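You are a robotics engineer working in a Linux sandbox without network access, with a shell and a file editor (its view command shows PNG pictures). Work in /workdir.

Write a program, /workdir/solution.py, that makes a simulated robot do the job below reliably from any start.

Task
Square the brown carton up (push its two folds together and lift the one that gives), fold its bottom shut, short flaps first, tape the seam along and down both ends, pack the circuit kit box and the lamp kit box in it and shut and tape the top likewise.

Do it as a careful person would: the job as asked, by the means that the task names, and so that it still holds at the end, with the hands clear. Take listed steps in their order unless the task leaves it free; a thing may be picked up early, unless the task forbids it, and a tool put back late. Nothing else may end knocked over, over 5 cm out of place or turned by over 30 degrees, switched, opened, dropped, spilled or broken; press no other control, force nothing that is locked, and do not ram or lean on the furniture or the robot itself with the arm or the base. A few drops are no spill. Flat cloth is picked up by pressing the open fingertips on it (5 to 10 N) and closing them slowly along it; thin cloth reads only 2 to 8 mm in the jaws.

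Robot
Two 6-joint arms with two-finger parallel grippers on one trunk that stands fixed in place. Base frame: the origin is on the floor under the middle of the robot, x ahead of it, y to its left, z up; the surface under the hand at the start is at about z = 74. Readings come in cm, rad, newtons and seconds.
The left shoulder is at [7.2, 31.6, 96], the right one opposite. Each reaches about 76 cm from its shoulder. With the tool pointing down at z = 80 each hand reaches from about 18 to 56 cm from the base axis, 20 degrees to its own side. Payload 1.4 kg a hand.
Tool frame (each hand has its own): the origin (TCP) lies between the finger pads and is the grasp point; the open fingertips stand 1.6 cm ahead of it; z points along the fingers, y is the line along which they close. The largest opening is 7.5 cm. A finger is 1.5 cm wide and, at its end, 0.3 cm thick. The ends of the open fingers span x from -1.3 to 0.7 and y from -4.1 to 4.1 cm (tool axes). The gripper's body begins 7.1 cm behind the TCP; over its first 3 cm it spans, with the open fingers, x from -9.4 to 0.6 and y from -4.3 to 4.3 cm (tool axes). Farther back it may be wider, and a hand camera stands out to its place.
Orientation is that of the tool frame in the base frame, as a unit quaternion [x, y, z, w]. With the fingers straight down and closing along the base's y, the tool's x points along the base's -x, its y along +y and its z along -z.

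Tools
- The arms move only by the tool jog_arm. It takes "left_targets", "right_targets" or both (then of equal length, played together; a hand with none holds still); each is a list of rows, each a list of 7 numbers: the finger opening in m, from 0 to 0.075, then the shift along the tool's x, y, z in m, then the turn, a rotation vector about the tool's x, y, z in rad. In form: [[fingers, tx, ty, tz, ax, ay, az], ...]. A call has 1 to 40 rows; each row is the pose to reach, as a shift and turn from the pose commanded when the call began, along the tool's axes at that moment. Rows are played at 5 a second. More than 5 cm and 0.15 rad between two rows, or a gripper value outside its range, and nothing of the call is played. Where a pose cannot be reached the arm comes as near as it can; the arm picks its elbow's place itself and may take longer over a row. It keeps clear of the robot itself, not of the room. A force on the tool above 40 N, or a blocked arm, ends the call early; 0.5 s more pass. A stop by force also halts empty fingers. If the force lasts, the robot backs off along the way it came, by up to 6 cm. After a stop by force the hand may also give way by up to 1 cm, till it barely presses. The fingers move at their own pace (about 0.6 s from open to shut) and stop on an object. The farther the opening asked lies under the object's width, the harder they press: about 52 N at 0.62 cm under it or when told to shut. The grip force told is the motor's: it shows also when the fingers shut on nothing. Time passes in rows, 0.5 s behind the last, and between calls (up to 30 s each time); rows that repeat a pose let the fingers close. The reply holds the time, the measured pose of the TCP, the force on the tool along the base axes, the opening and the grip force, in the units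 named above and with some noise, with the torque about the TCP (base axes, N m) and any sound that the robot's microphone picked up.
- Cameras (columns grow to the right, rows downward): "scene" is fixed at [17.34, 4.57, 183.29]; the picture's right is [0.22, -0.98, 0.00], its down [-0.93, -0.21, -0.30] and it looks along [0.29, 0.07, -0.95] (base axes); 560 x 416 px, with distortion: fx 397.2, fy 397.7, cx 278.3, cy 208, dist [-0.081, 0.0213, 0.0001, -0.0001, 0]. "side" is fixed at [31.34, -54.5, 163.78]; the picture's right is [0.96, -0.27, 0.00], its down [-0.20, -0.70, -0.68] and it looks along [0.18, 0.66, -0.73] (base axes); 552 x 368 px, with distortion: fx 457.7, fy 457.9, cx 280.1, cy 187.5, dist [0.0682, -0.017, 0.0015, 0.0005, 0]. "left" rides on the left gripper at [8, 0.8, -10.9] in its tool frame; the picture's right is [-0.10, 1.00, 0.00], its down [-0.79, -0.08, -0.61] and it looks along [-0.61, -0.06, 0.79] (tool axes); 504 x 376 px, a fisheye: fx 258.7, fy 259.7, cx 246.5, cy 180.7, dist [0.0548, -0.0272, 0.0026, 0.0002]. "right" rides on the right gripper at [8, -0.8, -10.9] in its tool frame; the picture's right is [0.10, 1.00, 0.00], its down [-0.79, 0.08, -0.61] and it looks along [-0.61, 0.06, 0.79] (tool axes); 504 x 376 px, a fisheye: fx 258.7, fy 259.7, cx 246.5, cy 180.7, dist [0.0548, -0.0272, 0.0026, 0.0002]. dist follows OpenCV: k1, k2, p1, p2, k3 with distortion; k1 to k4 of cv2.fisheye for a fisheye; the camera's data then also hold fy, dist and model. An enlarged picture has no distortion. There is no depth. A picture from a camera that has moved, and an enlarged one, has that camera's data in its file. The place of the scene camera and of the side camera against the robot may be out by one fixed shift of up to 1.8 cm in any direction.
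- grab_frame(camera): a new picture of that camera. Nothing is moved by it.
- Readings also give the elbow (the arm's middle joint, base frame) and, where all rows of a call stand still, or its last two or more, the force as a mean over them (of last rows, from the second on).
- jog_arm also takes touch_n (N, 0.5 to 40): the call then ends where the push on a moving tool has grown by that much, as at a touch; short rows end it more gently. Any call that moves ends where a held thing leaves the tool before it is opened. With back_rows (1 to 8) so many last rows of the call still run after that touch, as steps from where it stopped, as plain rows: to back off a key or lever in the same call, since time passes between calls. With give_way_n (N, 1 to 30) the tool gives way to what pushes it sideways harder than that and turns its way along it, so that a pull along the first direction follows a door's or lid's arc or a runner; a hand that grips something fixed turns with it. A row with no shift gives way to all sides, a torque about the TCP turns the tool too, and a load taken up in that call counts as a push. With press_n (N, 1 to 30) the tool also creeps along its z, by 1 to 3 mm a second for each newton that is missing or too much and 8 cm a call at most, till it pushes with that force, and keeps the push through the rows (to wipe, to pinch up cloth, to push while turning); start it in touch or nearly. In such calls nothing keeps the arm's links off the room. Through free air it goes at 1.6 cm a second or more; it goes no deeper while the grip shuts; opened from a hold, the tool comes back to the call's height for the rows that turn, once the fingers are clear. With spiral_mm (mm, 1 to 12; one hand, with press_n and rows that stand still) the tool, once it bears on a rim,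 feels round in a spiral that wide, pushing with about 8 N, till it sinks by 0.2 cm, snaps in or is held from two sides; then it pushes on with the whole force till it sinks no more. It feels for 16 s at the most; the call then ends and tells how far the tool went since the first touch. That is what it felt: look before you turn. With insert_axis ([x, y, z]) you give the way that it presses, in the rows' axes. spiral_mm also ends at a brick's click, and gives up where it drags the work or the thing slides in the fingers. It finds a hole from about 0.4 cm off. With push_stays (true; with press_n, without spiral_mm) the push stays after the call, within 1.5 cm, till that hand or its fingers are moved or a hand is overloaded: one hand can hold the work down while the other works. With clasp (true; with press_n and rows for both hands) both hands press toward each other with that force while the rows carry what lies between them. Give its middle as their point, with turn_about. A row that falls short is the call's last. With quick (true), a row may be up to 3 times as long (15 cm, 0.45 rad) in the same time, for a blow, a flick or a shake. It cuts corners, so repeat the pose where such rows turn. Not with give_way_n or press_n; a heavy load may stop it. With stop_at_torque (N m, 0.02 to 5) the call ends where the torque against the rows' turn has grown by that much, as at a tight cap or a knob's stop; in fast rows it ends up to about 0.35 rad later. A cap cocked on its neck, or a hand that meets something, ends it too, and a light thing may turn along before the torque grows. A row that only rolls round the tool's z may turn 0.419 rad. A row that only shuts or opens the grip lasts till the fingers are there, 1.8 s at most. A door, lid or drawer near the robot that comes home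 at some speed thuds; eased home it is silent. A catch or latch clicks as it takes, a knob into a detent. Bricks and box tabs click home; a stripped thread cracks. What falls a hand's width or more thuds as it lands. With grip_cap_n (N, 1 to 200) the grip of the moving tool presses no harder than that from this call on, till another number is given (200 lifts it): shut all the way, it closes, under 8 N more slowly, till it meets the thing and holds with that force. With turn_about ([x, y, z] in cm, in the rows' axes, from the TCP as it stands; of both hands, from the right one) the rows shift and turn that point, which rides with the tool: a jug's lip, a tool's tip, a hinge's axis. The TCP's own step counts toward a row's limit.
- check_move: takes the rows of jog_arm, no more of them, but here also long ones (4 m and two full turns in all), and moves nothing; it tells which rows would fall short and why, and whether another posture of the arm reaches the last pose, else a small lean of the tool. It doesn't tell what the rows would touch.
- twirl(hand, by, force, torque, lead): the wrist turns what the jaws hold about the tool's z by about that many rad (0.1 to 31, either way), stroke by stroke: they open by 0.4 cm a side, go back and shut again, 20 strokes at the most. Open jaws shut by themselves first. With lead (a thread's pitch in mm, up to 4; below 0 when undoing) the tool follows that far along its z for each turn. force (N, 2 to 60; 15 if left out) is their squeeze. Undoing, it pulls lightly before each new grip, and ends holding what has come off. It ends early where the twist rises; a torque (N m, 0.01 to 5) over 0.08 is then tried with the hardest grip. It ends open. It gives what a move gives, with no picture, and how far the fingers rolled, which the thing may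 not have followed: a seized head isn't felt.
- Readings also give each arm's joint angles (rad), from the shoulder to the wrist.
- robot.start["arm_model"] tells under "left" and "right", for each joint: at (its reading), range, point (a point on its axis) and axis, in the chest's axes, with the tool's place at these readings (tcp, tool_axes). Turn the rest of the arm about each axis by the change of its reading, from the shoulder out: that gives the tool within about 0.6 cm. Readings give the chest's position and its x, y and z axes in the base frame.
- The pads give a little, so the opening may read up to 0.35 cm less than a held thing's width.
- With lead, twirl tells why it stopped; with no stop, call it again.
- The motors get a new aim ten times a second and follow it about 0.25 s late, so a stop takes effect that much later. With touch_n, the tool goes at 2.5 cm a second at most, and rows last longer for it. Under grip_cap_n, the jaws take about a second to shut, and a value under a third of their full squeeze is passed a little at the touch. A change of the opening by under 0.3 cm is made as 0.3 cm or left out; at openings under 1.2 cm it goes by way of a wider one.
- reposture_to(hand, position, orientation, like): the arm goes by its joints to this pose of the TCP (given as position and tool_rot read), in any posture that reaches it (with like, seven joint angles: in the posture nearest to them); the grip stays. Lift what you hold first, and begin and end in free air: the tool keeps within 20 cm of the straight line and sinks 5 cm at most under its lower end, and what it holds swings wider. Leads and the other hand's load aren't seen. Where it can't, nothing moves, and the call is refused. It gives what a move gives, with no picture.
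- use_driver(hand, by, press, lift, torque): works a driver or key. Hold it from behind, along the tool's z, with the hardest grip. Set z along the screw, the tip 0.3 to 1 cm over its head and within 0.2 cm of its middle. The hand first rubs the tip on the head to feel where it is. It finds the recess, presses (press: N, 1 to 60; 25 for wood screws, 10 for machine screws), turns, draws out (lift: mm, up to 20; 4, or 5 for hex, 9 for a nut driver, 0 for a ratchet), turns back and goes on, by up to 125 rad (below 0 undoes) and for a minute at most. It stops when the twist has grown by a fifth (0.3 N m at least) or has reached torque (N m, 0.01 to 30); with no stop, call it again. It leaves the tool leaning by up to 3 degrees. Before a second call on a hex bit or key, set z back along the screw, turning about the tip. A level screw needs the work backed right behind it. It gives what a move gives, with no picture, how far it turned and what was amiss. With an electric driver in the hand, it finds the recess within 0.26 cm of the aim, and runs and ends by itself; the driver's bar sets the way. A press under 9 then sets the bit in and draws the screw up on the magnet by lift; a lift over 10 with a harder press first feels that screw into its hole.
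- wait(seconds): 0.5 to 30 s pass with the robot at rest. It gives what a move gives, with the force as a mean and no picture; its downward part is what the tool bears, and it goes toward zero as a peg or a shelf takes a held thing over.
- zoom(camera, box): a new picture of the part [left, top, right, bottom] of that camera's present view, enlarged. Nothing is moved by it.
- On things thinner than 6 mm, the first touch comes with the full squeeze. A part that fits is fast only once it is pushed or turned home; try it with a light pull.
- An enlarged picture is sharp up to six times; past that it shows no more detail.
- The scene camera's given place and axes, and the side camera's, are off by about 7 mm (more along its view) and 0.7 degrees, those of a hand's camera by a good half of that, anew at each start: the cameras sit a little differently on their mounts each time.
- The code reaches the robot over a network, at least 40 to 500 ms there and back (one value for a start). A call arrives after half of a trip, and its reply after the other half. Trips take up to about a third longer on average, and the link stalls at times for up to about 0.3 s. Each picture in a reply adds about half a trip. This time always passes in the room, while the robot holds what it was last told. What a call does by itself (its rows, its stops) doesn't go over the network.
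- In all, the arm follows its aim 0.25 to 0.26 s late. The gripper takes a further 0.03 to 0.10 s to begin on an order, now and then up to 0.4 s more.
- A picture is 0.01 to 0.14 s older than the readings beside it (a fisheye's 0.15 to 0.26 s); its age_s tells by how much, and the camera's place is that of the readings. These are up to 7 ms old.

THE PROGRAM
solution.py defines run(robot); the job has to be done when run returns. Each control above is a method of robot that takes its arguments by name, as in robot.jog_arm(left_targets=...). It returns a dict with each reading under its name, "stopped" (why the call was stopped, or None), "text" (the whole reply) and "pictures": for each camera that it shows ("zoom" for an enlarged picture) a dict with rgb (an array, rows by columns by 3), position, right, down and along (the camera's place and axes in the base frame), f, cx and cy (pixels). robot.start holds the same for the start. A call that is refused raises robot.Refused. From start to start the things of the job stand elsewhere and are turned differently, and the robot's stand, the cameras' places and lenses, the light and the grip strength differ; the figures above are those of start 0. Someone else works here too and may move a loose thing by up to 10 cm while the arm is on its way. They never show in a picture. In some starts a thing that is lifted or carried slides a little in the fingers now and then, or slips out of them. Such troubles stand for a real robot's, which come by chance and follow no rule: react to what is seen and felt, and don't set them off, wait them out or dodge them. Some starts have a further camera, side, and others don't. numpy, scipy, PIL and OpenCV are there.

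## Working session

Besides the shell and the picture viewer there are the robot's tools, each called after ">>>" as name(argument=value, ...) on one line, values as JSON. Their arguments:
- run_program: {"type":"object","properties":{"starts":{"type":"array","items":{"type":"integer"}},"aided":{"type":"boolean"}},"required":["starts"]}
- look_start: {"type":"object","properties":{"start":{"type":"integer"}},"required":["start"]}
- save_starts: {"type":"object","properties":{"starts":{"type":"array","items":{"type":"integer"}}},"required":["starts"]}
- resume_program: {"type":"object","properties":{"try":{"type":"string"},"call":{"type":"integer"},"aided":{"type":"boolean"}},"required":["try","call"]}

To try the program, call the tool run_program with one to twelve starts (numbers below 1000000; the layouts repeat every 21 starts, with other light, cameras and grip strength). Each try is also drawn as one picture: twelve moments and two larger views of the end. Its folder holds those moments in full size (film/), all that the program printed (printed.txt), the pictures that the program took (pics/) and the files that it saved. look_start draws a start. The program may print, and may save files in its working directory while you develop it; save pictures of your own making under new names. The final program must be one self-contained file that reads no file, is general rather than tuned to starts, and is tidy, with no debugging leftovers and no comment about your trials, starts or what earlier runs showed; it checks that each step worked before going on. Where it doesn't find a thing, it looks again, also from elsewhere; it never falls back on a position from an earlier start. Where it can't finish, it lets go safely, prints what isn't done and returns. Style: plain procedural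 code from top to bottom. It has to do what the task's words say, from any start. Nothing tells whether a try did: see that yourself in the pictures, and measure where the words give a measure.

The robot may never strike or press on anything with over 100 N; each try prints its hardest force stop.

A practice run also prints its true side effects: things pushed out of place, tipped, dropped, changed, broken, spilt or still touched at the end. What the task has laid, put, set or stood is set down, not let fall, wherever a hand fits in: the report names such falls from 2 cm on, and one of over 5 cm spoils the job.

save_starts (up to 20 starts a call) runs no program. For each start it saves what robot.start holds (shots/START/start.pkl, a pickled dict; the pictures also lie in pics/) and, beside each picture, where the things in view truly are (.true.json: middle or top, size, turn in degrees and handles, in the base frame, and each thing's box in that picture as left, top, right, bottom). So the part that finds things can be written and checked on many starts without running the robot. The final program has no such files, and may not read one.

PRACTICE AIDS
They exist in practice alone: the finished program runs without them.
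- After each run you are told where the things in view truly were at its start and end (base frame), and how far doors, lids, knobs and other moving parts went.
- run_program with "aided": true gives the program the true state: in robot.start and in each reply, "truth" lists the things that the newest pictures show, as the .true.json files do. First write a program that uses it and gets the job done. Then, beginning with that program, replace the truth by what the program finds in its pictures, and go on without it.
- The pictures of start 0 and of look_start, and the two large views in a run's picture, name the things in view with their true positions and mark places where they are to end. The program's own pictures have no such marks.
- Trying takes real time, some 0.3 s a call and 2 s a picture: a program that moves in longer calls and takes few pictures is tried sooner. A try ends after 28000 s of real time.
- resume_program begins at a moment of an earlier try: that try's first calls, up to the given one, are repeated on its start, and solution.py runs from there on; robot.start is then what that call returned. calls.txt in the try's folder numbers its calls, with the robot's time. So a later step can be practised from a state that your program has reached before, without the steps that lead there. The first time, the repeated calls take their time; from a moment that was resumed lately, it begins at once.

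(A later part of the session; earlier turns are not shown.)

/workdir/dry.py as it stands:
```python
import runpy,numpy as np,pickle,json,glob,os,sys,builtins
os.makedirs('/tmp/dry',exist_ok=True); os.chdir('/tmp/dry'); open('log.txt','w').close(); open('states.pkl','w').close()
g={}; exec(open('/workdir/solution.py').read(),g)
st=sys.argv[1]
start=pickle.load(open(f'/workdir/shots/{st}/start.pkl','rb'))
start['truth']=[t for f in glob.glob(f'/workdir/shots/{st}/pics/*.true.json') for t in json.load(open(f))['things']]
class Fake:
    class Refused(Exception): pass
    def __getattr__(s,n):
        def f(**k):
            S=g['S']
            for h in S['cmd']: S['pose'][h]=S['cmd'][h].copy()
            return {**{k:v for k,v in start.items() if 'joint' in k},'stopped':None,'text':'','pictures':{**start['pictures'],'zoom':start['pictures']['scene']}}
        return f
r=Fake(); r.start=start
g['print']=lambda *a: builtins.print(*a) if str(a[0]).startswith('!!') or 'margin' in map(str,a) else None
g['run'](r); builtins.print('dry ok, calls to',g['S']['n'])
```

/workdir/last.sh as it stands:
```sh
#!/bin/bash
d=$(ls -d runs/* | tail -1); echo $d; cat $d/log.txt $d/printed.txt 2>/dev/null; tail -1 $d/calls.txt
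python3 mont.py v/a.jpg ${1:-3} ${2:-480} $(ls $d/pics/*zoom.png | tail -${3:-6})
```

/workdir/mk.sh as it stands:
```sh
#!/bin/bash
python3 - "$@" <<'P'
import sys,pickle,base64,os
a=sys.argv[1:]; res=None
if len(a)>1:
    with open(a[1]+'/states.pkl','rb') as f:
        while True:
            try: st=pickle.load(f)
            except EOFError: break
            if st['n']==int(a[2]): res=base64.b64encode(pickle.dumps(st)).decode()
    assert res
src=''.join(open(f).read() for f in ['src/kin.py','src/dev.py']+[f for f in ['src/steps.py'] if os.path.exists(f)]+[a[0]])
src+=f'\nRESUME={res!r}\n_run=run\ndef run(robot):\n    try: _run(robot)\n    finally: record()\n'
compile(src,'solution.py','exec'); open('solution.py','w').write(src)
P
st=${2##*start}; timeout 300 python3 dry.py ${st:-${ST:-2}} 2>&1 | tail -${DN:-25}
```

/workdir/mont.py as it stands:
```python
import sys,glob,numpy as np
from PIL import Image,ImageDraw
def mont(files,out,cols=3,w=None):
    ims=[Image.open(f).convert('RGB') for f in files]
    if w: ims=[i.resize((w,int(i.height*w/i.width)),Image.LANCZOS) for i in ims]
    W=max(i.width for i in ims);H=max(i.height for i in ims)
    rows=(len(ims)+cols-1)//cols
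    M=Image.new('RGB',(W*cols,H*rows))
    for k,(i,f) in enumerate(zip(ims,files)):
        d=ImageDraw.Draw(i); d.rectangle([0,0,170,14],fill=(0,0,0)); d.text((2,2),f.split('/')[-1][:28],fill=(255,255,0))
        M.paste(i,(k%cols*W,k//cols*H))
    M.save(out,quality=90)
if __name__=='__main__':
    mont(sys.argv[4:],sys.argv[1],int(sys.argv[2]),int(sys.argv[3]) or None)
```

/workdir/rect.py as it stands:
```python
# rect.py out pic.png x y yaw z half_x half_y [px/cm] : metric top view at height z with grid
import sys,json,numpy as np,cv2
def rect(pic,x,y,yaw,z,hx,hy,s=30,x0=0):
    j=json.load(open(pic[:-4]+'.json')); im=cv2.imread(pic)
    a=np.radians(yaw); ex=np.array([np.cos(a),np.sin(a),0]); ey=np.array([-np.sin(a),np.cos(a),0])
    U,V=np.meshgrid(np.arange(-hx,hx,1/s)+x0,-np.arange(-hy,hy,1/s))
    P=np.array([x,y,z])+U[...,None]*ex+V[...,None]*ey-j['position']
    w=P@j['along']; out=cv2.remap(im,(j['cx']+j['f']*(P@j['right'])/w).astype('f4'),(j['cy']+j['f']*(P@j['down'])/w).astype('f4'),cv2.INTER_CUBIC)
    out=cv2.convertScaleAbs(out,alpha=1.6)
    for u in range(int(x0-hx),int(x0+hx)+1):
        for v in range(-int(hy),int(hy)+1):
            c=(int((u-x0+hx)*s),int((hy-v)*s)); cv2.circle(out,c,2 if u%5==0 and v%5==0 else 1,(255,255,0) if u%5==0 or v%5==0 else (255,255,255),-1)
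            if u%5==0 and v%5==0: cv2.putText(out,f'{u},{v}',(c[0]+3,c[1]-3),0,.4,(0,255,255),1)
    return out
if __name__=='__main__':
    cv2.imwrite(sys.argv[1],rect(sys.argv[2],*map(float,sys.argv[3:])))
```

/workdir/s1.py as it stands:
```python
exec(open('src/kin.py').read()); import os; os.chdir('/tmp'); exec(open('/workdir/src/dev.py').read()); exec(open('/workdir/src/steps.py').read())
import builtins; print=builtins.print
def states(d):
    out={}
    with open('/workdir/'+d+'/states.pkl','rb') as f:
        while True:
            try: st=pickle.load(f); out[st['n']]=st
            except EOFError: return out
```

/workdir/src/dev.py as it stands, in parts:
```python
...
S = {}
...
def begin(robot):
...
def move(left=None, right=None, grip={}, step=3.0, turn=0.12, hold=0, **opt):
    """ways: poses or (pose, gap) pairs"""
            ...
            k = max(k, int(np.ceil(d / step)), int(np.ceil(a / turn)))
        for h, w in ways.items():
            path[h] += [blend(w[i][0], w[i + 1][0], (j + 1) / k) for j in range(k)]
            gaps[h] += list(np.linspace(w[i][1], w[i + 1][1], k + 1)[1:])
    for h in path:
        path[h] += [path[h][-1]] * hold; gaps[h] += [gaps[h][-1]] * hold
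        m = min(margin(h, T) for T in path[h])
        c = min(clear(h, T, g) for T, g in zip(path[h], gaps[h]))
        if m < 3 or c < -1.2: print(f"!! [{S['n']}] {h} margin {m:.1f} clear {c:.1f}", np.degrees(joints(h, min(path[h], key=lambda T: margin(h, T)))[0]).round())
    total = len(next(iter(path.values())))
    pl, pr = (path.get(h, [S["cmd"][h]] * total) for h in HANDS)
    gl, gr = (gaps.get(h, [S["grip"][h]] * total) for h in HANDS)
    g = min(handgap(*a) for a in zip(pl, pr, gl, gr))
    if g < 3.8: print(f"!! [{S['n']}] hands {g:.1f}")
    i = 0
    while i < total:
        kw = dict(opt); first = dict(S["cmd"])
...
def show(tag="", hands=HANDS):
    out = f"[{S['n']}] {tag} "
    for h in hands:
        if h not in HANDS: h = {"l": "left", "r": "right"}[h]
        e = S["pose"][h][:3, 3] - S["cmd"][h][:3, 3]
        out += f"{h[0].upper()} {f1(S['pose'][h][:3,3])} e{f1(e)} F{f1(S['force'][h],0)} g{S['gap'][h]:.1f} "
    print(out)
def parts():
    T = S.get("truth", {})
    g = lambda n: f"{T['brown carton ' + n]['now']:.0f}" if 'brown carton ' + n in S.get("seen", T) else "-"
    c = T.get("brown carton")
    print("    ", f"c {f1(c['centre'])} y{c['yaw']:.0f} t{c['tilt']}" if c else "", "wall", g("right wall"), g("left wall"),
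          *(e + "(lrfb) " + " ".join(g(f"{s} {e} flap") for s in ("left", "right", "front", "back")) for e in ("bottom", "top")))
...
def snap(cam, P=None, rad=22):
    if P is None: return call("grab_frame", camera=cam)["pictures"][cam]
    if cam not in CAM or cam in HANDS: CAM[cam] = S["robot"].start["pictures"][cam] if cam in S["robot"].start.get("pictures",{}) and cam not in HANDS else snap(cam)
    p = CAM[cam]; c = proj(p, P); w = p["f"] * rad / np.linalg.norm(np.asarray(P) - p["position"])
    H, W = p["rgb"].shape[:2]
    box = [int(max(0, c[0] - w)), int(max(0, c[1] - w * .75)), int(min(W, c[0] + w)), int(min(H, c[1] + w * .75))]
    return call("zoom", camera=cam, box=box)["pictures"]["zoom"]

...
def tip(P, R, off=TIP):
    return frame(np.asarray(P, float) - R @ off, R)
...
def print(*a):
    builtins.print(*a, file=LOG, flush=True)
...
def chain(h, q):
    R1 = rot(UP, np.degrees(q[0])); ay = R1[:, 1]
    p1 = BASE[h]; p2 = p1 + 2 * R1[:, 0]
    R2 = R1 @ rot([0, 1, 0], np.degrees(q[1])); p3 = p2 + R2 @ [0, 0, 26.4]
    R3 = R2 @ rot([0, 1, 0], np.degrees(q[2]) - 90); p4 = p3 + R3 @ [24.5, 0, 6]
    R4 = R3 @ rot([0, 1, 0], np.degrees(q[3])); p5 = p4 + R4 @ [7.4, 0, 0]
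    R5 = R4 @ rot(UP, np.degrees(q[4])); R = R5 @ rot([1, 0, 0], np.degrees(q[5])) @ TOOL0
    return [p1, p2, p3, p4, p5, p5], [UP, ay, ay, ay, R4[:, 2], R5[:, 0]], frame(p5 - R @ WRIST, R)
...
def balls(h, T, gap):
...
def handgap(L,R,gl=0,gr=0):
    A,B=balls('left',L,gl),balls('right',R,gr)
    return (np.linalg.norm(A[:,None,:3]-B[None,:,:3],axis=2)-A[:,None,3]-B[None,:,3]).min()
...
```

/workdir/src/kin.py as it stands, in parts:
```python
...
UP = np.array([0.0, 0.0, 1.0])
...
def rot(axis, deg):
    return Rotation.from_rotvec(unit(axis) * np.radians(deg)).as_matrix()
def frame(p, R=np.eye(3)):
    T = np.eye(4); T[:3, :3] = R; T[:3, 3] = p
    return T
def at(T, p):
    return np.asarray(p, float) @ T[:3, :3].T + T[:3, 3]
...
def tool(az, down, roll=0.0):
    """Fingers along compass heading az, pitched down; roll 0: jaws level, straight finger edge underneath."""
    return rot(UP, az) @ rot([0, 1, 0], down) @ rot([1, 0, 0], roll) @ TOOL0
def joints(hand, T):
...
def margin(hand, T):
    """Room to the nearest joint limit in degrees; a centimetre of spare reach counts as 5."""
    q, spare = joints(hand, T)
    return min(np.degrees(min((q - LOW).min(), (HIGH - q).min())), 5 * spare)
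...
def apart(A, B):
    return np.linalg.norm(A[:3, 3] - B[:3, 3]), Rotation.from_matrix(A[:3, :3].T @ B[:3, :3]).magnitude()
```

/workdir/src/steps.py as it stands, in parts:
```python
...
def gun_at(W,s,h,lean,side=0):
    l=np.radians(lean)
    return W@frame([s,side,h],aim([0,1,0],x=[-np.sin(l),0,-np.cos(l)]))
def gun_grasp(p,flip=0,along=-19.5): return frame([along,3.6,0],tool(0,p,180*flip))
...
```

>>> resume_program(try="runs/030_start2", call=116, aided=true)

```text
start 2: the program ran to its end; ended at 245 s after 13 calls; force stops 0; side effects: carton front bottom is still touched; picture: runs/031_start2/film.png
truly, at the start (base frame, cm): brown carton middle [48.0, 4.7, 74.2], turned -104.0 degrees; circuit kit box middle [49.1, 32.3, 77.2], turned 18.0 degrees; brown carton inside top [43.6, 5.8, 81.8], turned -104.0 degrees; lamp kit box middle [45.8, 46.6, 77.2], turned -130.0 degrees; red tape gun middle [54.0, -29.7, 76.9], turned 16.0 degrees; brown carton right bottom flap middle [35.2, -11.1, 74.4], turned to -0.0 degrees (shut 90.0, open 0.0); brown carton right wall middle [43.4, -13.2, 74.4], turned to 2.0 degrees (shut 90.0, open 0.0); brown carton back bottom flap middle [35.7, -7.6, 75.1], turned to 0.0 degrees (shut 90.0, open 0.0); brown carton back wall middle [44.3, -9.8, 75.1], turned to 178.0 degrees (shut 90.0, open 0.0); brown carton back top flap middle [52.9, -12.0, 75.1], turned to 0.0 degrees (shut 90.0, open 0.0); scrap tray middle [56.5, -63.0, 75.5], turned -90.0 degrees
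truly, at the end (base frame, cm): brown carton middle [47.0, -0.3, 86.5], turned -171.0 degrees; circuit kit box middle [49.1, 32.3, 77.2], turned 18.0 degrees; lamp kit box middle [45.8, 46.6, 77.2], turned -130.0 degrees; brown carton back bottom flap middle [49.0, -12.7, 95.6], turned to 37.0 degrees (shut 90.0, open 0.0); brown carton right bottom flap middle [40.9, -8.8, 91.8], turned to 88.8 degrees (shut 90.0, open 0.0); brown carton front bottom flap middle [47.5, -3.6, 92.8], turned to 75.9 degrees (shut 90.0, open 0.0); brown carton back wall middle [49.4, -15.5, 87.6], turned to 90.1 degrees (shut 90.0, open 0.0); brown carton left bottom flap middle [55.4, -6.4, 91.8], turned to 88.8 degrees (shut 90.0, open 0.0); brown carton right wall middle [37.1, -9.7, 87.1], turned to 89.9 degrees (shut 90.0, open 0.0); brown carton back top flap middle [49.5, -16.0, 78.7], turned to 0.9 degrees (shut 90.0, open 0.0); red tape gun middle [54.0, -30.1, 76.9], turned 17.0 degrees; brown carton right top flap middle [37.2, -10.3, 78.6], turned to 0.0 degrees (shut 90.0, open 0.0); brown carton front top flap middle [47.1, -1.4, 77.7], turned to 6.2 degrees (shut 90.0, open 0.0); brown carton left top flap middle [59.3, -6.7, 78.6], turned to 0.0 degrees (shut 90.0, open 0.0); scrap tray middle [56.5, -63.0, 75.5], turned -90.0 degrees; carton leaflet middle [76.5, 13.9, 87.3], turned -89.0 degrees
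truly, parts that move: brown carton right bottom flap turns from 90 (shut) to 0 (open) degrees: -0 at the start, -0 to 90 on the way, 88.8 at the end; brown carton right wall turns from 90 (shut) to 0 (open) degrees: 2 at the start, 2 to 90.5 on the way, 89.9 at the end; brown carton back bottom flap turns from 90 (shut) to 0 (open) degrees: 0 at the start, 0 to 90.3 on the way, 37 at the end; brown carton back wall turns from 90 (shut) to 0 (open) degrees: 178 at the start, 89.5 to 178 on the way, 90.1 at the end; brown carton back top flap turns from 90 (shut) to 0 (open) degrees: 0 at the start, -0.6 to 4.1 on the way, 0.9 at the end; brown carton left bottom flap turns from 90 (shut) to 0 (open) degrees: 87.1 at the start, 83.1 to 90 on the way, 88.8 at the end; brown carton front bottom flap turns from 90 (shut) to 0 (open) degrees: -1.5 at the start, -1.5 to 75.9 on the way, 75.9 at the end; brown carton right top flap turns from 90 (shut) to 0 (open) degrees: 0 at the start, 0 to 0 on the way, 0 at the end
```

```bash
cd /workdir && ./last.sh 3 520 6
```

```text
runs/031_start2
[117] block L 44.7,4.4,97.9 e0.1,0.3,0.1 F-1,1,-2 g0.0 R 47.3,-16.4,89.4 e-0.0,0.1,-0.5 F2,-0,2 g0.0 
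     c 46.8,0.5,86.6 y-173 t90 wall 89 89 bottom(lrfb) 86 87 -1 45 top(lrfb) 0 0 2 -1
[118] B50 L 46.1,-2.9,97.4 e0.2,0.2,1.0 F-5,7,3 g0.0 R 47.8,-17.1,89.3 e0.5,-0.7,-0.5 F1,-3,1 g0.0 
     c 47.4,-0.5,87.1 y-173 t92 wall 89 89 bottom(lrfb) 86 87 30 44 top(lrfb) 0 0 1 3
[120] B90 L 47.0,-5.5,92.7 e0.7,-0.3,1.9 F-0,2,6 g0.0 R 47.8,-17.1,89.3 e0.5,-0.6,-0.5 F1,-2,1 g0.0 
     c 47.4,-0.5,86.6 y-173 t90 wall 89 89 bottom(lrfb) 89 88 74 44 top(lrfb) 0 0 2 4
[121] over L 47.2,-10.0,100.1 e0.1,0.1,0.8 F-6,4,-1 g0.0 R 45.5,-27.8,97.8 e0.4,-0.2,-0.5 F1,-0,-2 g0.0 
     c 47.0,-2.0,86.6 y-171 t90 wall 90 90 bottom(lrfb) 86 87 37 44 top(lrfb) 0 0 1 2
[122] held L 47.5,-10.3,92.2 e0.5,-0.6,2.4 F0,-1,6 g0.0 R 45.5,-27.8,97.9 e0.4,-0.2,-0.5 F2,0,-2 g0.0 
     c 47.0,-0.4,86.5 y-171 t86 wall 90 90 bottom(lrfb) 89 89 75 37 top(lrfb) 0 0 6 1
129 244.4 s zoom
```

View /workdir/v/a.jpg

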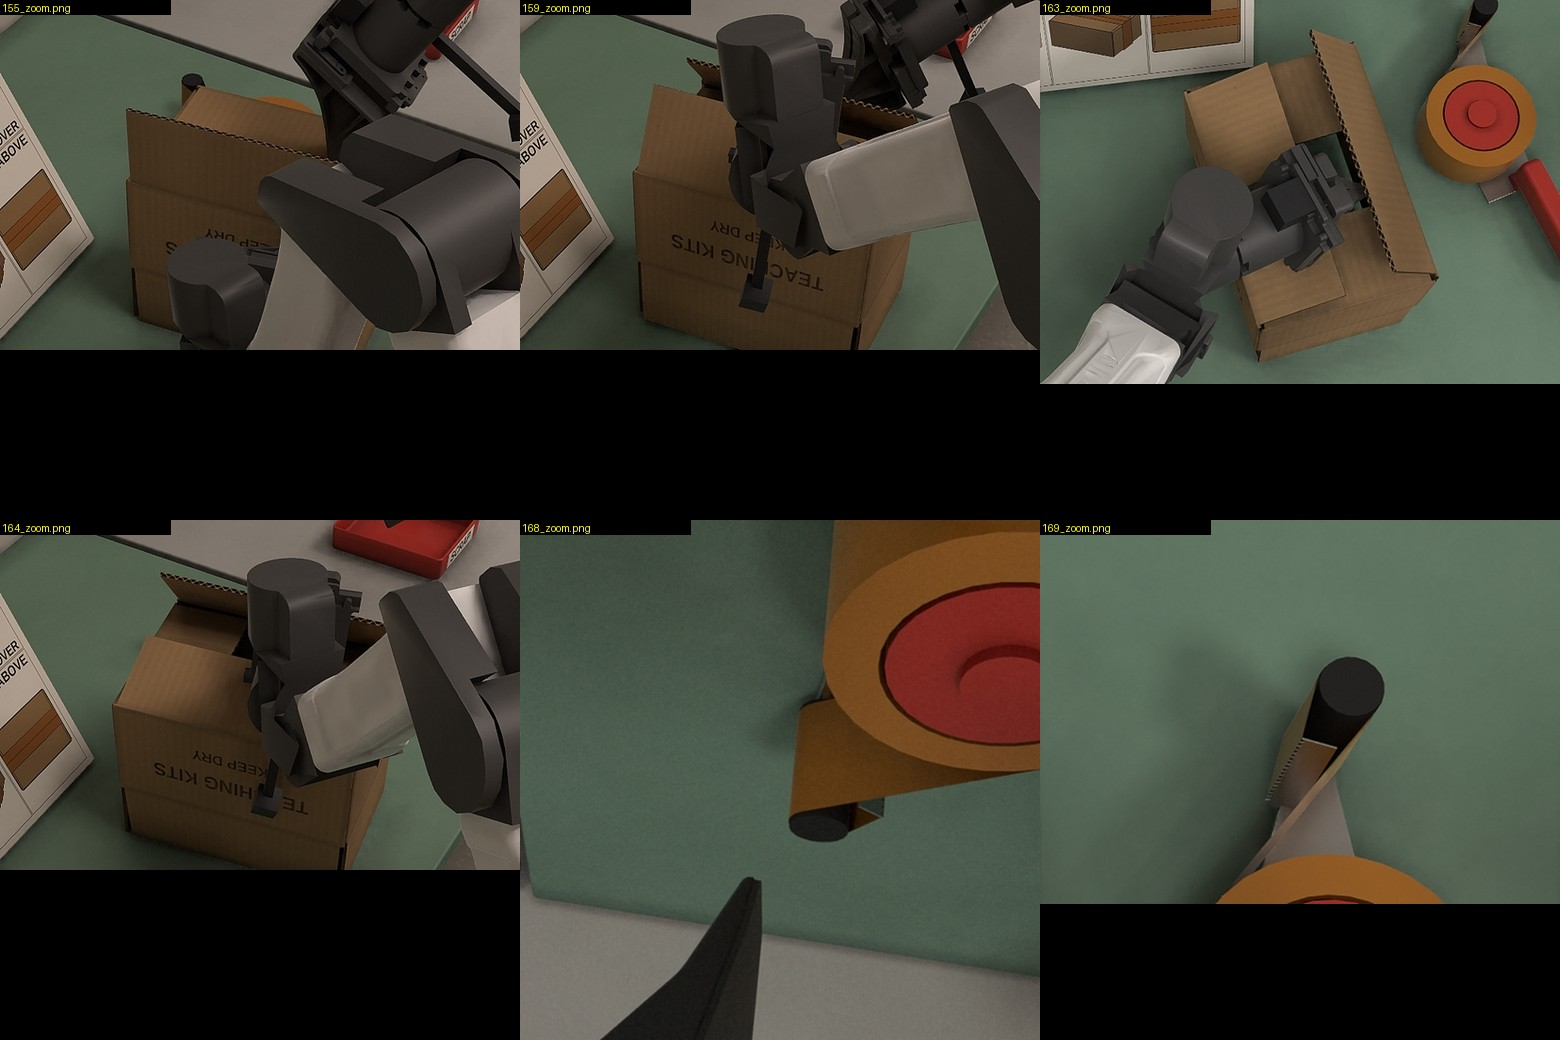

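```bash
cd /workdir
cat > e22.py <<'E'
def run(robot):
    begin(robot); W=S['mem']['W']
    RB=tool(50,30,0)
    def K(s,y,h): return tip(at(W,[s,y,h]),RB)
    def H(y,h,b,g,s=7): return (W@tip([s,y,h],rot([1,0,0],b)@tool(180,55),np.array([.6,g/2,1.6])),g)
    R0=S['cmd']['right']
    move(right=[frame(W[:3,:3]@[0,2,4])@R0,frame(W[:3,:3]@[0,5,8])@R0,(K(5,13,4),0),K(3,10,-2.5),K(3,7.0,-2.5)],left=[frame(W[:3,:3]@[0,-4,2])@S['cmd']['left'],frame([38,14,100],tool(-40,35,-30))],hold=1); show('block'); parts()
    move(left=[H(-10,11,15,7.5),H(-9.5,5,15,7.5)],hold=1); parts()
    move(left=[H(-6,5,15,7.5),H(-4,4.3,15,7.5),H(-3,3.6,12,7.5)],step=1,hold=2); show('B45'); parts(); snap('side',W[:3,3],22)
    move(left=[H(-3.4,2.8,0,6.8),H(-2.7,1,0,5.4)],step=.7,hold=2); show('both'); parts()
    move(left=[H(-1.8,-1,0,3.6)],step=.5,hold=2); show('down'); parts()
    move(left=[H(-1.8,-2.2,0,3.6)],step=.5,hold=2); show('down'); parts()
    move(right=[K(3,12,-2),K(4,18,6)],hold=1); show('alone'); parts(); snap('scene',W[:3,3],22); snap('side',W[:3,3],22)
    g=S['truth']['red tape gun']; print(g); G=frame(g['centre'],rot(UP,g['yaw']))@frame([14.15,-5.2,0]); S['mem']['gun']=G
    P=G@gun_grasp(55)
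    move(right=[(frame(UP*12)@P,5),frame(UP*4)@P]); move(right=P,step=1,hold=2); show('at','r'); snap('right')
    move(grip={'right':0},hold=4); show('grip','r')
    move(right=frame(UP*10)@P,step=1.5,hold=2); show('up','r'); snap('scene',G[:3,3]+[-10,0,10],22); print(S['truth']['red tape gun']); snap('side',G[:3,3]+[-10,0,10],22)
E
./mk.sh e22.py runs/030_start2 116
```

```text
!! [118] hands 1.7
!! [120] hands 1.6
!! [121] hands 2.3
!! [122] hands 2.2
dry ok, calls to 133
```

```bash
cd /workdir && cat > t1.py <<'E'
exec(open('s1.py').read())
for z in (91.8,84.8):
  W=frame([47,-8,z],rot(UP,190))
  def H(y,h,b,g,s=7): return (W@tip([s,y,h],rot([1,0,0],b)@tool(180,55),np.array([.6,g/2,1.6])),g)
  Ls=[H(-9.5,5,15,7.5),H(-6,5,15,7.5),H(-4,4.3,15,7.5),H(-3,3.6,12,7.5),H(-3.4,2.8,0,6.8),H(-1.8,-1,0,3.6)]
  print([round(margin('left',T)) for T,g in Ls], Ls[1][0][:3,1], at(Ls[1][0],[.6,-3.75,1.6]),at(Ls[1][0],[.6,3.75,1.6]))
  for az in (40,55,70):
    for p in (15,25):
      row=[]
      for roll in (-60,0,60,90):
        R=tip(at(W,[5,7.5,-2.5]),tool(az,p,roll))
        row.append(f"{roll}: m{margin('right',R):.0f} g{min(handgap(T,R,g,0) for T,g in Ls):.1f} z{(balls('right',R,0)[:,2]-balls('right',R,0)[:,3]).min():.1f}")
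      print(az,p,*row,sep=' | ')
E
python3 t1.py
```

```text
[42, 34, 28, 20, 5, 13] [-0.17  0.95 -0.26] [ 40.32 -10.44  98.74] [39.06 -3.31 96.8 ]
40 | 15 | -60: m12 g2.6 z87.3 | 0: m18 g3.4 z82.4 | 60: m21 g5.0 z86.0 | 90: m21 g5.1 z87.7
40 | 25 | -60: m19 g0.9 z88.8 | 0: m26 g1.8 z85.0 | 60: m28 g4.9 z88.4 | 90: m26 g3.9 z88.8
55 | 15 | -60: m18 g4.7 z87.3 | 0: m26 g5.1 z82.4 | 60: m32 g5.1 z86.0 | 90: m31 g5.2 z87.7
55 | 25 | -60: m24 g2.9 z88.8 | 0: m34 g3.3 z85.0 | 60: m39 g5.0 z88.4 | 90: m37 g5.1 z88.8
70 | 15 | -60: m19 g5.4 z87.3 | 0: m20 g5.3 z82.4 | 60: m19 g5.2 z86.0 | 90: m18 g5.3 z87.7
70 | 25 | -60: m9 g4.8 z88.8 | 0: m29 g4.7 z85.0 | 60: m28 g5.2 z88.4 | 90: m27 g5.2 z88.8
[57, 51, 45, 36, 19, 25] [-0.17  0.95 -0.26] [ 40.32 -10.44  91.74] [39.06 -3.31 89.8 ]
40 | 15 | -60: m-7 g2.6 z80.3 | 0: m6 g3.4 z75.4 | 60: m6 g5.0 z79.0 | 90: m2 g5.1 z80.7
40 | 25 | -60: m16 g0.9 z81.8 | 0: m22 g1.8 z78.0 | 60: m25 g4.9 z81.4 | 90: m25 g3.9 z81.8
55 | 15 | -60: m7 g4.7 z80.3 | 0: m22 g5.1 z75.4 | 60: m26 g5.1 z79.0 | 90: m23 g5.2 z80.7
55 | 25 | -60: m21 g2.9 z81.8 | 0: m30 g3.3 z78.0 | 60: m36 g5.0 z81.4 | 90: m36 g5.1 z81.8
70 | 15 | -60: m19 g5.4 z80.3 | 0: m20 g5.3 z75.4 | 60: m19 g5.2 z79.0 | 90: m18 g5.3 z80.7
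70 | 25 | -60: m9 g4.8 z81.8 | 0: m29 g4.7 z78.0 | 60: m28 g5.2 z81.4 | 90: m27 g5.2 z81.8
```

```bash
cd /workdir && sed -i 's/RB=tool(50,30,0)/RB=tool(55,22,60)/; s/rot(\[1,0,0\],b)@tool(180,55)/rot([1,0,0],b)@tool(168,50)/; s/K(3,10,-2.5),K(3,7.0,-2.5)/K(5,10,-2.5),K(5,7.0,-2.5)/; s/K(3,12,-2)/K(5,12,-2)/' e22.py && sed -i 's/if m < 3 or c/if m < 8 or c/' src/dev.py && ./mk.sh e22.py runs/030_start2 116
```

```text
dry ok, calls to 133
```

>>> resume_program(try="runs/030_start2", call=116, aided=true)

```text
start 2: the program ran to its end; ended at 253 s after 17 calls; force stops 0; side effects: carton back bottom is still touched; tape gun is still touched; picture: runs/032_start2/film.png
truly, at the start (base frame, cm): brown carton middle [48.0, 4.7, 74.2], turned -104.0 degrees; circuit kit box middle [49.1, 32.3, 77.2], turned 18.0 degrees; brown carton inside top [43.6, 5.8, 81.8], turned -104.0 degrees; lamp kit box middle [45.8, 46.6, 77.2], turned -130.0 degrees; red tape gun middle [54.0, -29.7, 76.9], turned 16.0 degrees; brown carton right bottom flap middle [35.2, -11.1, 74.4], turned to -0.0 degrees (shut 90.0, open 0.0); brown carton right wall middle [43.4, -13.2, 74.4], turned to 2.0 degrees (shut 90.0, open 0.0); brown carton back bottom flap middle [35.7, -7.6, 75.1], turned to 0.0 degrees (shut 90.0, open 0.0); brown carton back wall middle [44.3, -9.8, 75.1], turned to 178.0 degrees (shut 90.0, open 0.0); brown carton back top flap middle [52.9, -12.0, 75.1], turned to 0.0 degrees (shut 90.0, open 0.0); scrap tray middle [56.5, -63.0, 75.5], turned -90.0 degrees
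truly, at the end (base frame, cm): brown carton middle [49.4, 1.3, 86.7], turned -176.0 degrees; circuit kit box middle [49.1, 32.3, 77.2], turned 18.0 degrees; brown carton inside top [50.0, -6.4, 91.1], turned -176.0 degrees; lamp kit box middle [45.8, 46.6, 77.2], turned -130.0 degrees; brown carton right bottom flap middle [42.5, -7.1, 91.5], turned to 88.0 degrees (shut 90.0, open 0.0); red tape gun middle [53.0, -30.4, 85.4], turned 14.0 degrees; brown carton right wall middle [38.7, -7.2, 86.7], turned to 88.6 degrees (shut 90.0, open 0.0); brown carton back bottom flap middle [50.0, -11.3, 94.2], turned to 49.2 degrees (shut 90.0, open 0.0); brown carton back wall middle [50.2, -14.1, 86.6], turned to 91.4 degrees (shut 90.0, open 0.0); brown carton right top flap middle [38.7, -7.2, 78.2], turned to 0.0 degrees (shut 90.0, open 0.0); brown carton front bottom flap middle [49.4, 1.2, 95.6], turned to -0.5 degrees (shut 90.0, open 0.0); brown carton left bottom flap middle [57.2, -5.8, 91.6], turned to 85.7 degrees (shut 90.0, open 0.0); brown carton back top flap middle [50.2, -14.0, 77.8], turned to 1.1 degrees (shut 90.0, open 0.0); brown carton front top flap middle [49.4, 1.3, 77.8], turned to 0.2 degrees (shut 90.0, open 0.0); brown carton left wall middle [61.0, -5.6, 86.7], turned to 88.5 degrees (shut 90.0, open 0.0); scrap tray middle [56.5, -63.0, 75.5], turned -90.0 degrees
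truly, parts that move: brown carton right bottom flap turns from 90 (shut) to 0 (open) degrees: -0 at the start, -0 to 90 on the way, 88 at the end; brown carton right wall turns from 90 (shut) to 0 (open) degrees: 2 at the start, 2 to 89 on the way, 88.6 at the end; brown carton back bottom flap turns from 90 (shut) to 0 (open) degrees: 0 at the start, 0 to 90.3 on the way, 49.2 at the end; brown carton back wall turns from 90 (shut) to 0 (open) degrees: 178 at the start, 91 to 178 on the way, 91.4 at the end; brown carton back top flap turns from 90 (shut) to 0 (open) degrees: 0 at the start, -0.6 to 1.1 on the way, 1.1 at the end; brown carton front bottom flap turns from 90 (shut) to 0 (open) degrees: -1.4 at the start, -1.4 to 3.8 on the way, -0.5 at the end; brown carton left bottom flap turns from 90 (shut) to 0 (open) degrees: 90 at the start, 85.1 to 90 on the way, 85.7 at the end; brown carton front top flap turns from 90 (shut) to 0 (open) degrees: 4.2 at the start, -0.1 to 4.2 on the way, 0.2 at the end
```

```bash
cd /workdir && ./last.sh 3 480 5
```

```text
runs/032_start2
[117] block L 38.1,14.3,100.1 e0.1,0.3,0.1 F-0,1,-3 g0.0 R 42.2,-16.9,89.2 e-0.0,-0.0,-0.5 F-2,0,0 g0.0 
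     c 46.9,0.7,86.6 y-173 t90 wall 89 89 bottom(lrfb) 86 87 -1 45 top(lrfb) 0 0 2 -1
     c 47.5,0.6,86.6 y-174 t90 wall 89 89 bottom(lrfb) 86 87 4 44 top(lrfb) 0 0 1 -0
[119] B45 L 38.9,-9.4,98.3 e0.0,0.1,0.6 F-4,7,-3 g7.5 R 42.4,-17.1,89.2 e0.2,-0.3,-0.6 F1,-0,0 g0.0 
     c 48.1,0.3,86.6 y-174 t90 wall 89 89 bottom(lrfb) 85 88 -1 44 top(lrfb) 0 0 -0 1
[121] both L 38.8,-9.0,95.0 e-0.2,0.2,0.6 F1,-1,2 g5.4 R 42.4,-17.1,89.2 e0.2,-0.2,-0.6 F0,-2,-1 g0.0 
     c 48.1,0.3,86.6 y-174 t90 wall 89 89 bottom(lrfb) 85 88 -1 44 top(lrfb) 0 0 -0 1
[122] down L 39.2,-9.2,93.2 e0.0,-0.0,0.8 F-1,-1,4 g3.6 R 42.4,-17.1,89.2 e0.2,-0.2,-0.6 F0,-2,0 g0.0 
     c 49.1,1.4,86.6 y-176 t90 wall 89 89 bottom(lrfb) 86 88 -0 47 top(lrfb) 0 0 0 1
[123] down L 39.5,-9.7,92.5 e0.3,-0.5,1.3 F-6,7,5 g3.6 R 42.4,-17.1,89.2 e0.2,-0.2,-0.6 F0,-0,-1 g0.0 
     c 49.4,1.3,86.7 y-176 t90 wall 89 89 bottom(lrfb) 86 88 -0 49 top(lrfb) 0 0 0 1
[124] alone L 39.5,-9.7,92.5 e0.3,-0.5,1.3 F-5,6,3 g3.6 R 45.5,-27.7,97.9 e0.4,-0.2,-0.4 F-4,4,-1 g0.0 
     c 49.4,1.3,86.7 y-176 t90 wall 89 89 bottom(lrfb) 86 88 -0 49 top(lrfb) 0 0 0 1
{'name': 'red tape gun', 'centre': [54.0, -30.1, 76.9], 'size': [30.7, 12.5, 5.8], 'yaw': 17.0, 'tilt': 0, 'foot_top_z': [74.0, 79.8], 'handles': [[45.6, -34.4, 76.9]]}
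[128] at R 49.4,-33.2,76.9 e0.1,0.0,-0.0 F-1,-1,2 g5.0 
[130] grip R 49.5,-33.3,76.9 e0.1,-0.1,-0.0 F1,-0,3 g2.2 
[131] up R 48.5,-33.3,85.8 e-0.9,-0.1,-1.1 F-1,1,-7 g2.2 
{'name': 'red tape gun', 'centre': [53.0, -30.4, 85.4], 'size': [30.7, 12.5, 5.8], 'yaw': 14.0, 'tilt': 3, 'foot_top_z': [81.5, 89.2], 'handles': [[44.4, -34.4, 85.8]]}
133 252.9 s zoom
```

View /workdir/v/a.jpg

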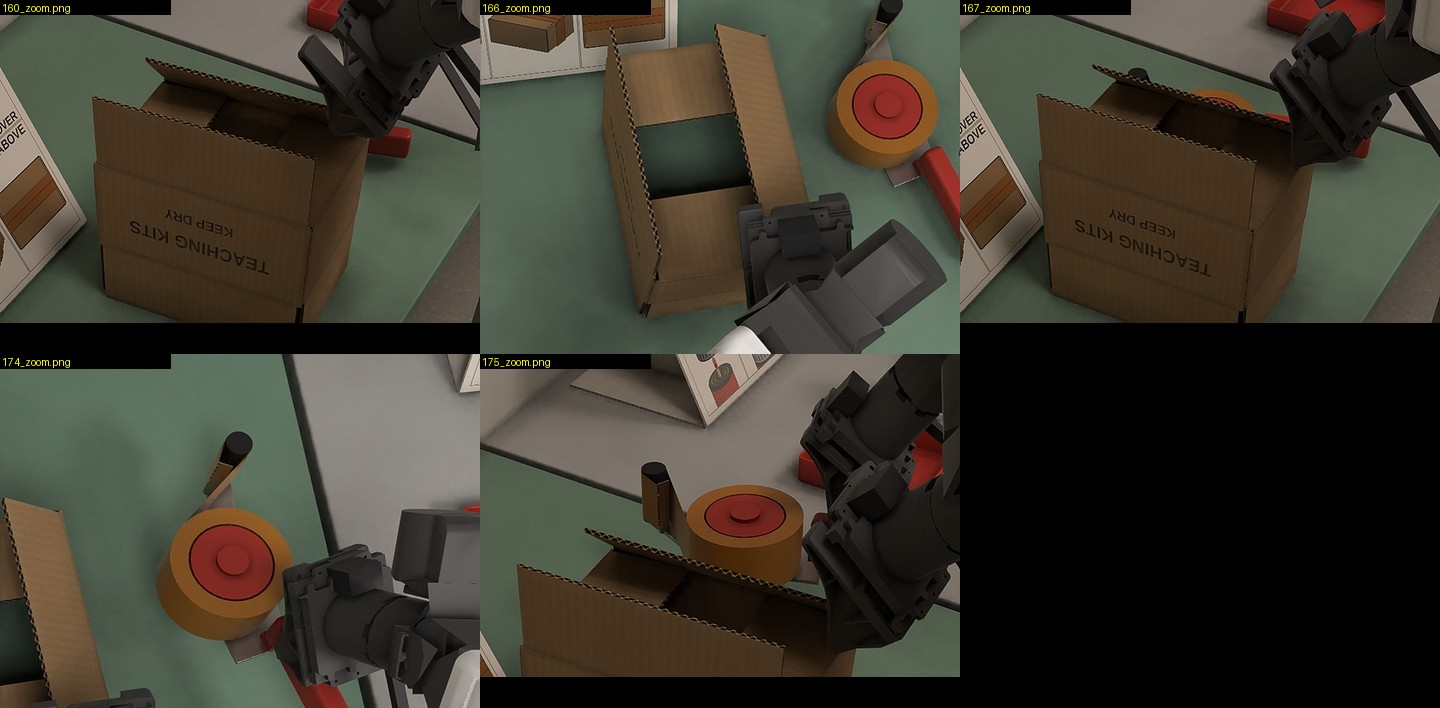

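```bash
cd /workdir && cat > e23.py <<'E'
def run(robot):
    begin(robot); W=frame([47.8,-7.4,91.8],rot(UP,188)); S['mem']['W']=W
    RB=tool(55,22,60)
    def K(s,y,h): return tip(at(W,[s,y,h]),RB)
    def H(y,h,b,g,s=3.5): return (W@tip([s,y,h],rot([1,0,0],b)@tool(170,50),np.array([.6,g/2,1.6])),g)
    R0=S['cmd']['right']
    move(right=[frame(W[:3,:3]@[0,2,4])@R0,frame(W[:3,:3]@[0,5,8])@R0,(K(5,13,4),0),K(3.5,10,-2.5),K(3.5,7.3,-2.5)],left=[frame(W[:3,:3]@[0,-4,2])@S['cmd']['left'],frame([38,14,100],tool(-40,35,-30))],hold=1); show('block'); parts()
    move(left=[H(-10.5,11,15,7.5),H(-10.5,5,15,7.5)],hold=1); parts()
    move(left=[H(-6,5,15,7.5),H(-4,4.3,15,7.5),H(-3,3.6,12,7.5)],step=1,hold=2); show('B45'); parts(); snap('side',W[:3,3],22)
    move(left=[H(-3.4,2.8,0,6.8),H(-2.7,1,0,5.4)],step=.7,hold=2); show('both'); parts()
    move(left=[H(-1.8,-1,0,3.6)],step=.5,hold=2); show('down'); parts()
    move(left=[H(-1.8,-2.2,0,3.6)],step=.5,hold=2); show('down'); parts()
    move(right=[K(5,12,-2),K(4,18,6)],hold=1); show('alone'); parts(); snap('scene',W[:3,3],22); snap('side',W[:3,3],22)
    g=S['truth']['red tape gun']; G=frame(g['centre'],rot(UP,g['yaw']))@frame([14.15,-5.2,0]); S['mem']['gun']=G
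    Q=gun_grasp(55); P=G@Q
    move(right=[(frame(UP*12)@P,5),frame(UP*4)@P]); move(right=P,step=1,hold=2)
    move(grip={'right':0},hold=4); show('grip','r')
    move(right=frame(UP*10)@P,step=1.5)
    move(right=[frame([-3,0,24])@P,gun_at(W,-12,7,25,12)@Q,gun_at(W,-15,3,25)@Q],hold=2); show('ready','r'); snap('scene',at(W,[-10,0,6]),22); print(S['truth']['red tape gun']); print(at(gun_at(W,-15,3,25),[-14.15,5.2,0]),at(gun_at(W,-15,3,25),[-23.45,3.6,0])); snap('side',at(W,[-10,0,6]),22); snap('left'); snap('right')
E
./mk.sh e23.py runs/030_start2 116
```

```text
!! [130] right margin -38.9 clear 14.5 [ -6.  54.  14. 110.  52.  52.]
dry ok, calls to 135
```

```bash
cd /workdir && cat >> src/steps.py <<'E'
def swing(h,A,B,n=8):
    a,b=joints(h,A)[0],joints(h,B)[0]
    return [chain(h,a+s*(b-a))[2] for s in np.linspace(0,1,n+1)[1:-1]]+[B]
E
cat > t1.py <<'E'
exec(open('s1.py').read())
T=frame([50,-30,90],tool(10,50)); print(apart(T,chain('right',joints('right',T)[0])[2]))
for p in (45,55,65):
 Q=gun_grasp(p)
 for z in (92.3,85.3):
  for c,hd in (((47.8,-7.4),188),((45,-6),195)):
    W=frame([*c,z],rot(UP,hd)); print('pitch',p,'z',z,c,hd)
    for s,h in ((-15,3),(-12.5,-5),(-12.5,0),(-8,1.2),(0,1.2),(11,1.2),(12.5,-5)):
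        print(f'  s{s:6} h{h:4}',*[f"{l}:{margin('right',gun_at(W,s,h,l)@Q):4.0f}" for l in (0,10,20,30,40,50,60)])
E
python3 t1.py
```

```text
(np.float64(0.003996511258878805), 7.934940701477375e-17)
pitch 45 z 92.3 (47.8, -7.4) 188
  s   -15 h   3 0: -93 10: -66 20: -38 30:  -8 40:  23 50:  26 60:  26
  s -12.5 h  -5 0: -64 10: -36 20:  -6 30:  25 40:  26 50:  26 60:  26
  s -12.5 h   0 0: -75 10: -48 20: -19 30:  11 40:  26 50:  26 60:  26
  s    -8 h 1.2 0: -58 10: -32 20:  -4 30:  25 40:  25 50:  25 60:  26
  s     0 h 1.2 0: -25 10: -16 20:  17 30:  25 40:  25 50:  25 60:  25
  s    11 h 1.2 0:  -7 10:   9 20:  22 30:  23 40:  23 50:  22 60:  22
  s  12.5 h  -5 0:  11 10:  24 20:  23 30:  23 40:  22 50:  20 60:   7
pitch 45 z 92.3 (45, -6) 195
  s   -15 h   3 0: -92 10: -66 20: -38 30:  -8 40:  23 50:  30 60:  30
  s -12.5 h  -5 0: -62 10: -35 20:  -6 30:  25 40:  31 50:  31 60:  30
  s -12.5 h   0 0: -74 10: -47 20: -19 30:  11 40:  31 50:  31 60:  30
  s    -8 h 1.2 0: -57 10: -32 20:  -8 30:  25 40:  31 50:  31 60:  31
  s     0 h 1.2 0: -26 10: -21 20:  12 30:  30 40:  32 50:  32 60:  32
  s    11 h 1.2 0: -13 10:   2 20:  14 30:  26 40:  35 50:  35 60:  25
  s  12.5 h  -5 0:   5 10:  17 20:  28 30:  34 40:  35 50:  23 60:  10
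pitch 45 z 85.3 (47.8, -7.4) 188
  s   -15 h   3 0: -77 10: -49 20: -19 30:  11 40:  26 50:  26 60:  26
  s -12.5 h  -5 0: -51 10: -21 20:   9 30:  25 40:  26 50:  26 60:  26
  s -12.5 h   0 0: -59 10: -31 20:  -1 30:  25 40:  26 50:  26 60:  26
  s    -8 h 1.2 0: -41 10: -14 20:  15 30:  25 40:  25 50:  25 60:  26
  s     0 h 1.2 0: -16 10:  14 20:  25 30:  25 40:  25 50:  25 60:  21
  s    11 h 1.2 0:  11 10:  24 20:  23 30:  23 40:  23 50:  20 60:   6
  s  12.5 h  -5 0:  24 10:  24 20:  23 30:  23 40:  19 50:   5 60:  -8
pitch 45 z 85.3 (45, -6) 195
  s   -15 h   3 0: -76 10: -48 20: -19 30:  12 40:  31 50:  30 60:  30
  s -12.5 h  -5 0: -49 10: -21 20:  10 30:  31 40:  31 50:  31 60:  30
  s -12.5 h   0 0: -58 10: -30 20:  -1 30:  30 40:  31 50:  31 60:  30
  s    -8 h 1.2 0: -41 10: -13 20:  16 30:  31 40:  31 50:  31 60:  31
  s     0 h 1.2 0: -20 10:  10 20:  29 30:  32 40:  32 50:  32 60:  21
  s    11 h 1.2 0:   6 10:  18 20:  30 30:  34 40:  35 50:  22 60:   9
  s  12.5 h  -5 0:  20 10:  33 20:  33 30:  34 40:  21 50:   7 60:  -5
pitch 55 z 92.3 (47.8, -7.4) 188
  s   -15 h   3 0: -87 10: -62 20: -35 30:  -7 40:  21 50:  27 60:  27
  s -12.5 h  -5 0: -59 10: -32 20:  -5 30:  24 40:  27 50:  27 60:  27
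  s -12.5 h   0 0: -69 10: -44 20: -17 30:  11 40:  27 50:  27 60:  27
  s    -8 h 1.2 0: -52 10: -27 20:  -2 30:  26 40:  27 50:  27 60:  27
  s     0 h 1.2 0: -21 10:  -2 20:  21 30:  27 40:  27 50:  27 60:  27
  s    11 h 1.2 0:  -1 10:  13 20:  26 30:  26 40:  26 50:  26 60:  21
  s  12.5 h  -5 0:  15 10:  27 20:  27 30:  26 40:  26 50:  19 60:   6
pitch 55 z 92.3 (45, -6) 195
  s   -15 h   3 0: -87 10: -62 20: -36 30:  -9 40:  20 50:  30 60:  29
  s -12.5 h  -5 0: -59 10: -33 20:  -6 30:  23 40:  31 50:  30 60:  29
  s -12.5 h   0 0: -69 10: -44 20: -18 30:  10 40:  31 50:  30 60:  29
  s    -8 h 1.2 0: -52 10: -28 20:  -8 30:  25 40:  30 50:  29 60:  28
  s     0 h 1.2 0: -27 10: -11 20:  13 30:  30 40:  30 50:  28 60:  27
  s    11 h 1.2 0: -10 10:   3 20:  15 30:  26 40:  28 50:  25 60:  22
  s  12.5 h  -5 0:   7 10:  18 20:  28 30:  30 40:  28 50:  23 60:  11
pitch 55 z 85.3 (47.8, -7.4) 188
  s   -15 h   3 0: -72 10: -46 20: -18 30:  10 40:  27 50:  27 60:  27
  s -12.5 h  -5 0: -47 10: -20 20:   9 30:  27 40:  27 50:  27 60:  27
  s -12.5 h   0 0: -55 10: -28 20:  -1 30:  27 40:  27 50:  27 60:  27
  s    -8 h 1.2 0: -36 10: -10 20:  17 30:  27 40:  27 50:  27 60:  27
  s     0 h 1.2 0: -14 10:  18 20:  27 30:  27 40:  27 50:  27 60:  24
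  s    11 h 1.2 0:  15 10:  27 20:  27 30:  26 40:  26 50:  19 60:   6
  s  12.5 h  -5 0:  27 10:  27 20:  27 30:  26 40:  18 50:   5 60:  -8
pitch 55 z 85.3 (45, -6) 195
  s   -15 h   3 0: -72 10: -46 20: -19 30:   9 40:  31 50:  30 60:  29
  s -12.5 h  -5 0: -47 10: -20 20:   8 30:  31 40:  31 50:  30 60:  29
  s -12.5 h   0 0: -55 10: -29 20:  -1 30:  27 40:  31 50:  30 60:  29
  s    -8 h 1.2 0: -37 10: -11 20:  16 30:  31 40:  30 50:  29 60:  28
  s     0 h 1.2 0: -20 10:  11 20:  29 30:  31 40:  30 50:  28 60:  25
  s    11 h 1.2 0:   7 10:  19 20:  31 30:  30 40:  28 50:  23 60:  10
  s  12.5 h  -5 0:  22 10:  32 20:  31 30:  30 40:  22 50:   9 60:  -3
pitch 65 z 92.3 (47.8, -7.4) 188
  s   -15 h   3 0: -81 10: -58 20: -34 30:  -8 40:  18 50:  23 60:  23
  s -12.5 h  -5 0: -54 10: -30 20:  -5 30:  22 40:  23 50:  23 60:  23
  s -12.5 h   0 0: -64 10: -40 20: -15 30:  10 40:  23 50:  23 60:  23
  s    -8 h 1.2 0: -46 10: -23 20:   1 30:  23 40:  23 50:  23 60:  22
  s     0 h 1.2 0: -20 10:   4 20:  23 30:  23 40:  23 50:  22 60:  22
  s    11 h 1.2 0:   3 10:  17 20:  23 30:  23 40:  22 50:  22 60:  21
  s  12.5 h  -5 0:  19 10:  23 20:  23 30:  23 40:  22 50:  18 60:   6
pitch 65 z 92.3 (45, -6) 195
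  s   -15 h   3 0: -83 10: -60 20: -36 30: -11 40:  16 50:  19 60:  19
  s -12.5 h  -5 0: -56 10: -32 20:  -7 30:  18 40:  20 50:  19 60:  18
  s -12.5 h   0 0: -65 10: -42 20: -18 30:   7 40:  20 50:  19 60:  18
  s    -8 h 1.2 0: -48 10: -26 20: -10 30:  21 40:  20 50:  19 60:  18
  s     0 h 1.2 0: -28 10:  -9 20:  12 30:  21 40:  19 50:  18 60:  16
  s    11 h 1.2 0:  -9 10:   3 20:  13 30:  20 40:  18 50:  15 60:  12
  s  12.5 h  -5 0:   6 10:  17 20:  21 30:  20 40:  18 50:  15 60:  12
pitch 65 z 85.3 (47.8, -7.4) 188
  s   -15 h   3 0: -68 10: -43 20: -18 30:   8 40:  23 50:  23 60:  23
  s -12.5 h  -5 0: -44 10: -19 20:   7 30:  23 40:  23 50:  23 60:  23
  s -12.5 h   0 0: -51 10: -26 20:  -1 30:  23 40:  23 50:  23 60:  23
  s    -8 h 1.2 0: -32 10:  -8 20:  18 30:  23 40:  23 50:  23 60:  22
  s     0 h 1.2 0:  -1 10:  22 20:  23 30:  23 40:  23 50:  22 60:  22
  s    11 h 1.2 0:  19 10:  23 20:  23 30:  23 40:  22 50:  19 60:   7
  s  12.5 h  -5 0:  23 10:  23 20:  23 30:  23 40:  19 50:   7 60:  -4
pitch 65 z 85.3 (45, -6) 195
  s   -15 h   3 0: -69 10: -46 20: -21 30:   5 40:  20 50:  19 60:  19
  s -12.5 h  -5 0: -46 10: -21 20:   4 30:  21 40:  20 50:  19 60:  18
  s -12.5 h   0 0: -53 10: -29 20:  -4 30:  21 40:  20 50:  19 60:  18
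  s    -8 h 1.2 0: -34 10: -10 20:  14 30:  21 40:  20 50:  19 60:  18
  s     0 h 1.2 0: -13 10:  10 20:  22 30:  21 40:  19 50:  18 60:  16
  s    11 h 1.2 0:   7 10:  18 20:  21 30:  20 40:  18 50:  15 60:  12
  s  12.5 h  -5 0:  21 10:  23 20:  21 30:  20 40:  18 50:  14 60:   4
```

```bash
cd /workdir && python3 - <<'E'
import numpy as np,cv2,sys
sys.argv=['x']; exec(open('rect.py').read().split("if __name__")[0])
a=np.radians(17); c=np.array([54,-30.1])+14.15*np.array([np.cos(a),np.sin(a)])-5.2*np.array([-np.sin(a),np.cos(a)])
ims=[rect('runs/031_start2/pics/169_zoom.png',*c,17,z,8,6,45,-3) for z in (74.3,79.4)]
cv2.imwrite('v/a.jpg',np.hstack(ims))
E
python3 -c "
import json;print(json.load(open('/workdir/runs/031_start2/pics/169_zoom.json')))"
```

```text
{'position': [17.91, 9.44, 184.53], 'right': [-0.1096, -0.994, 0.0], 'down': [-0.9627, 0.1061, -0.2487], 'along': [0.2472, -0.0273, -0.9686], 'f': 3355.4, 'cx': -708.2, 'cy': 980.7, 'age_s': 0.047}
```

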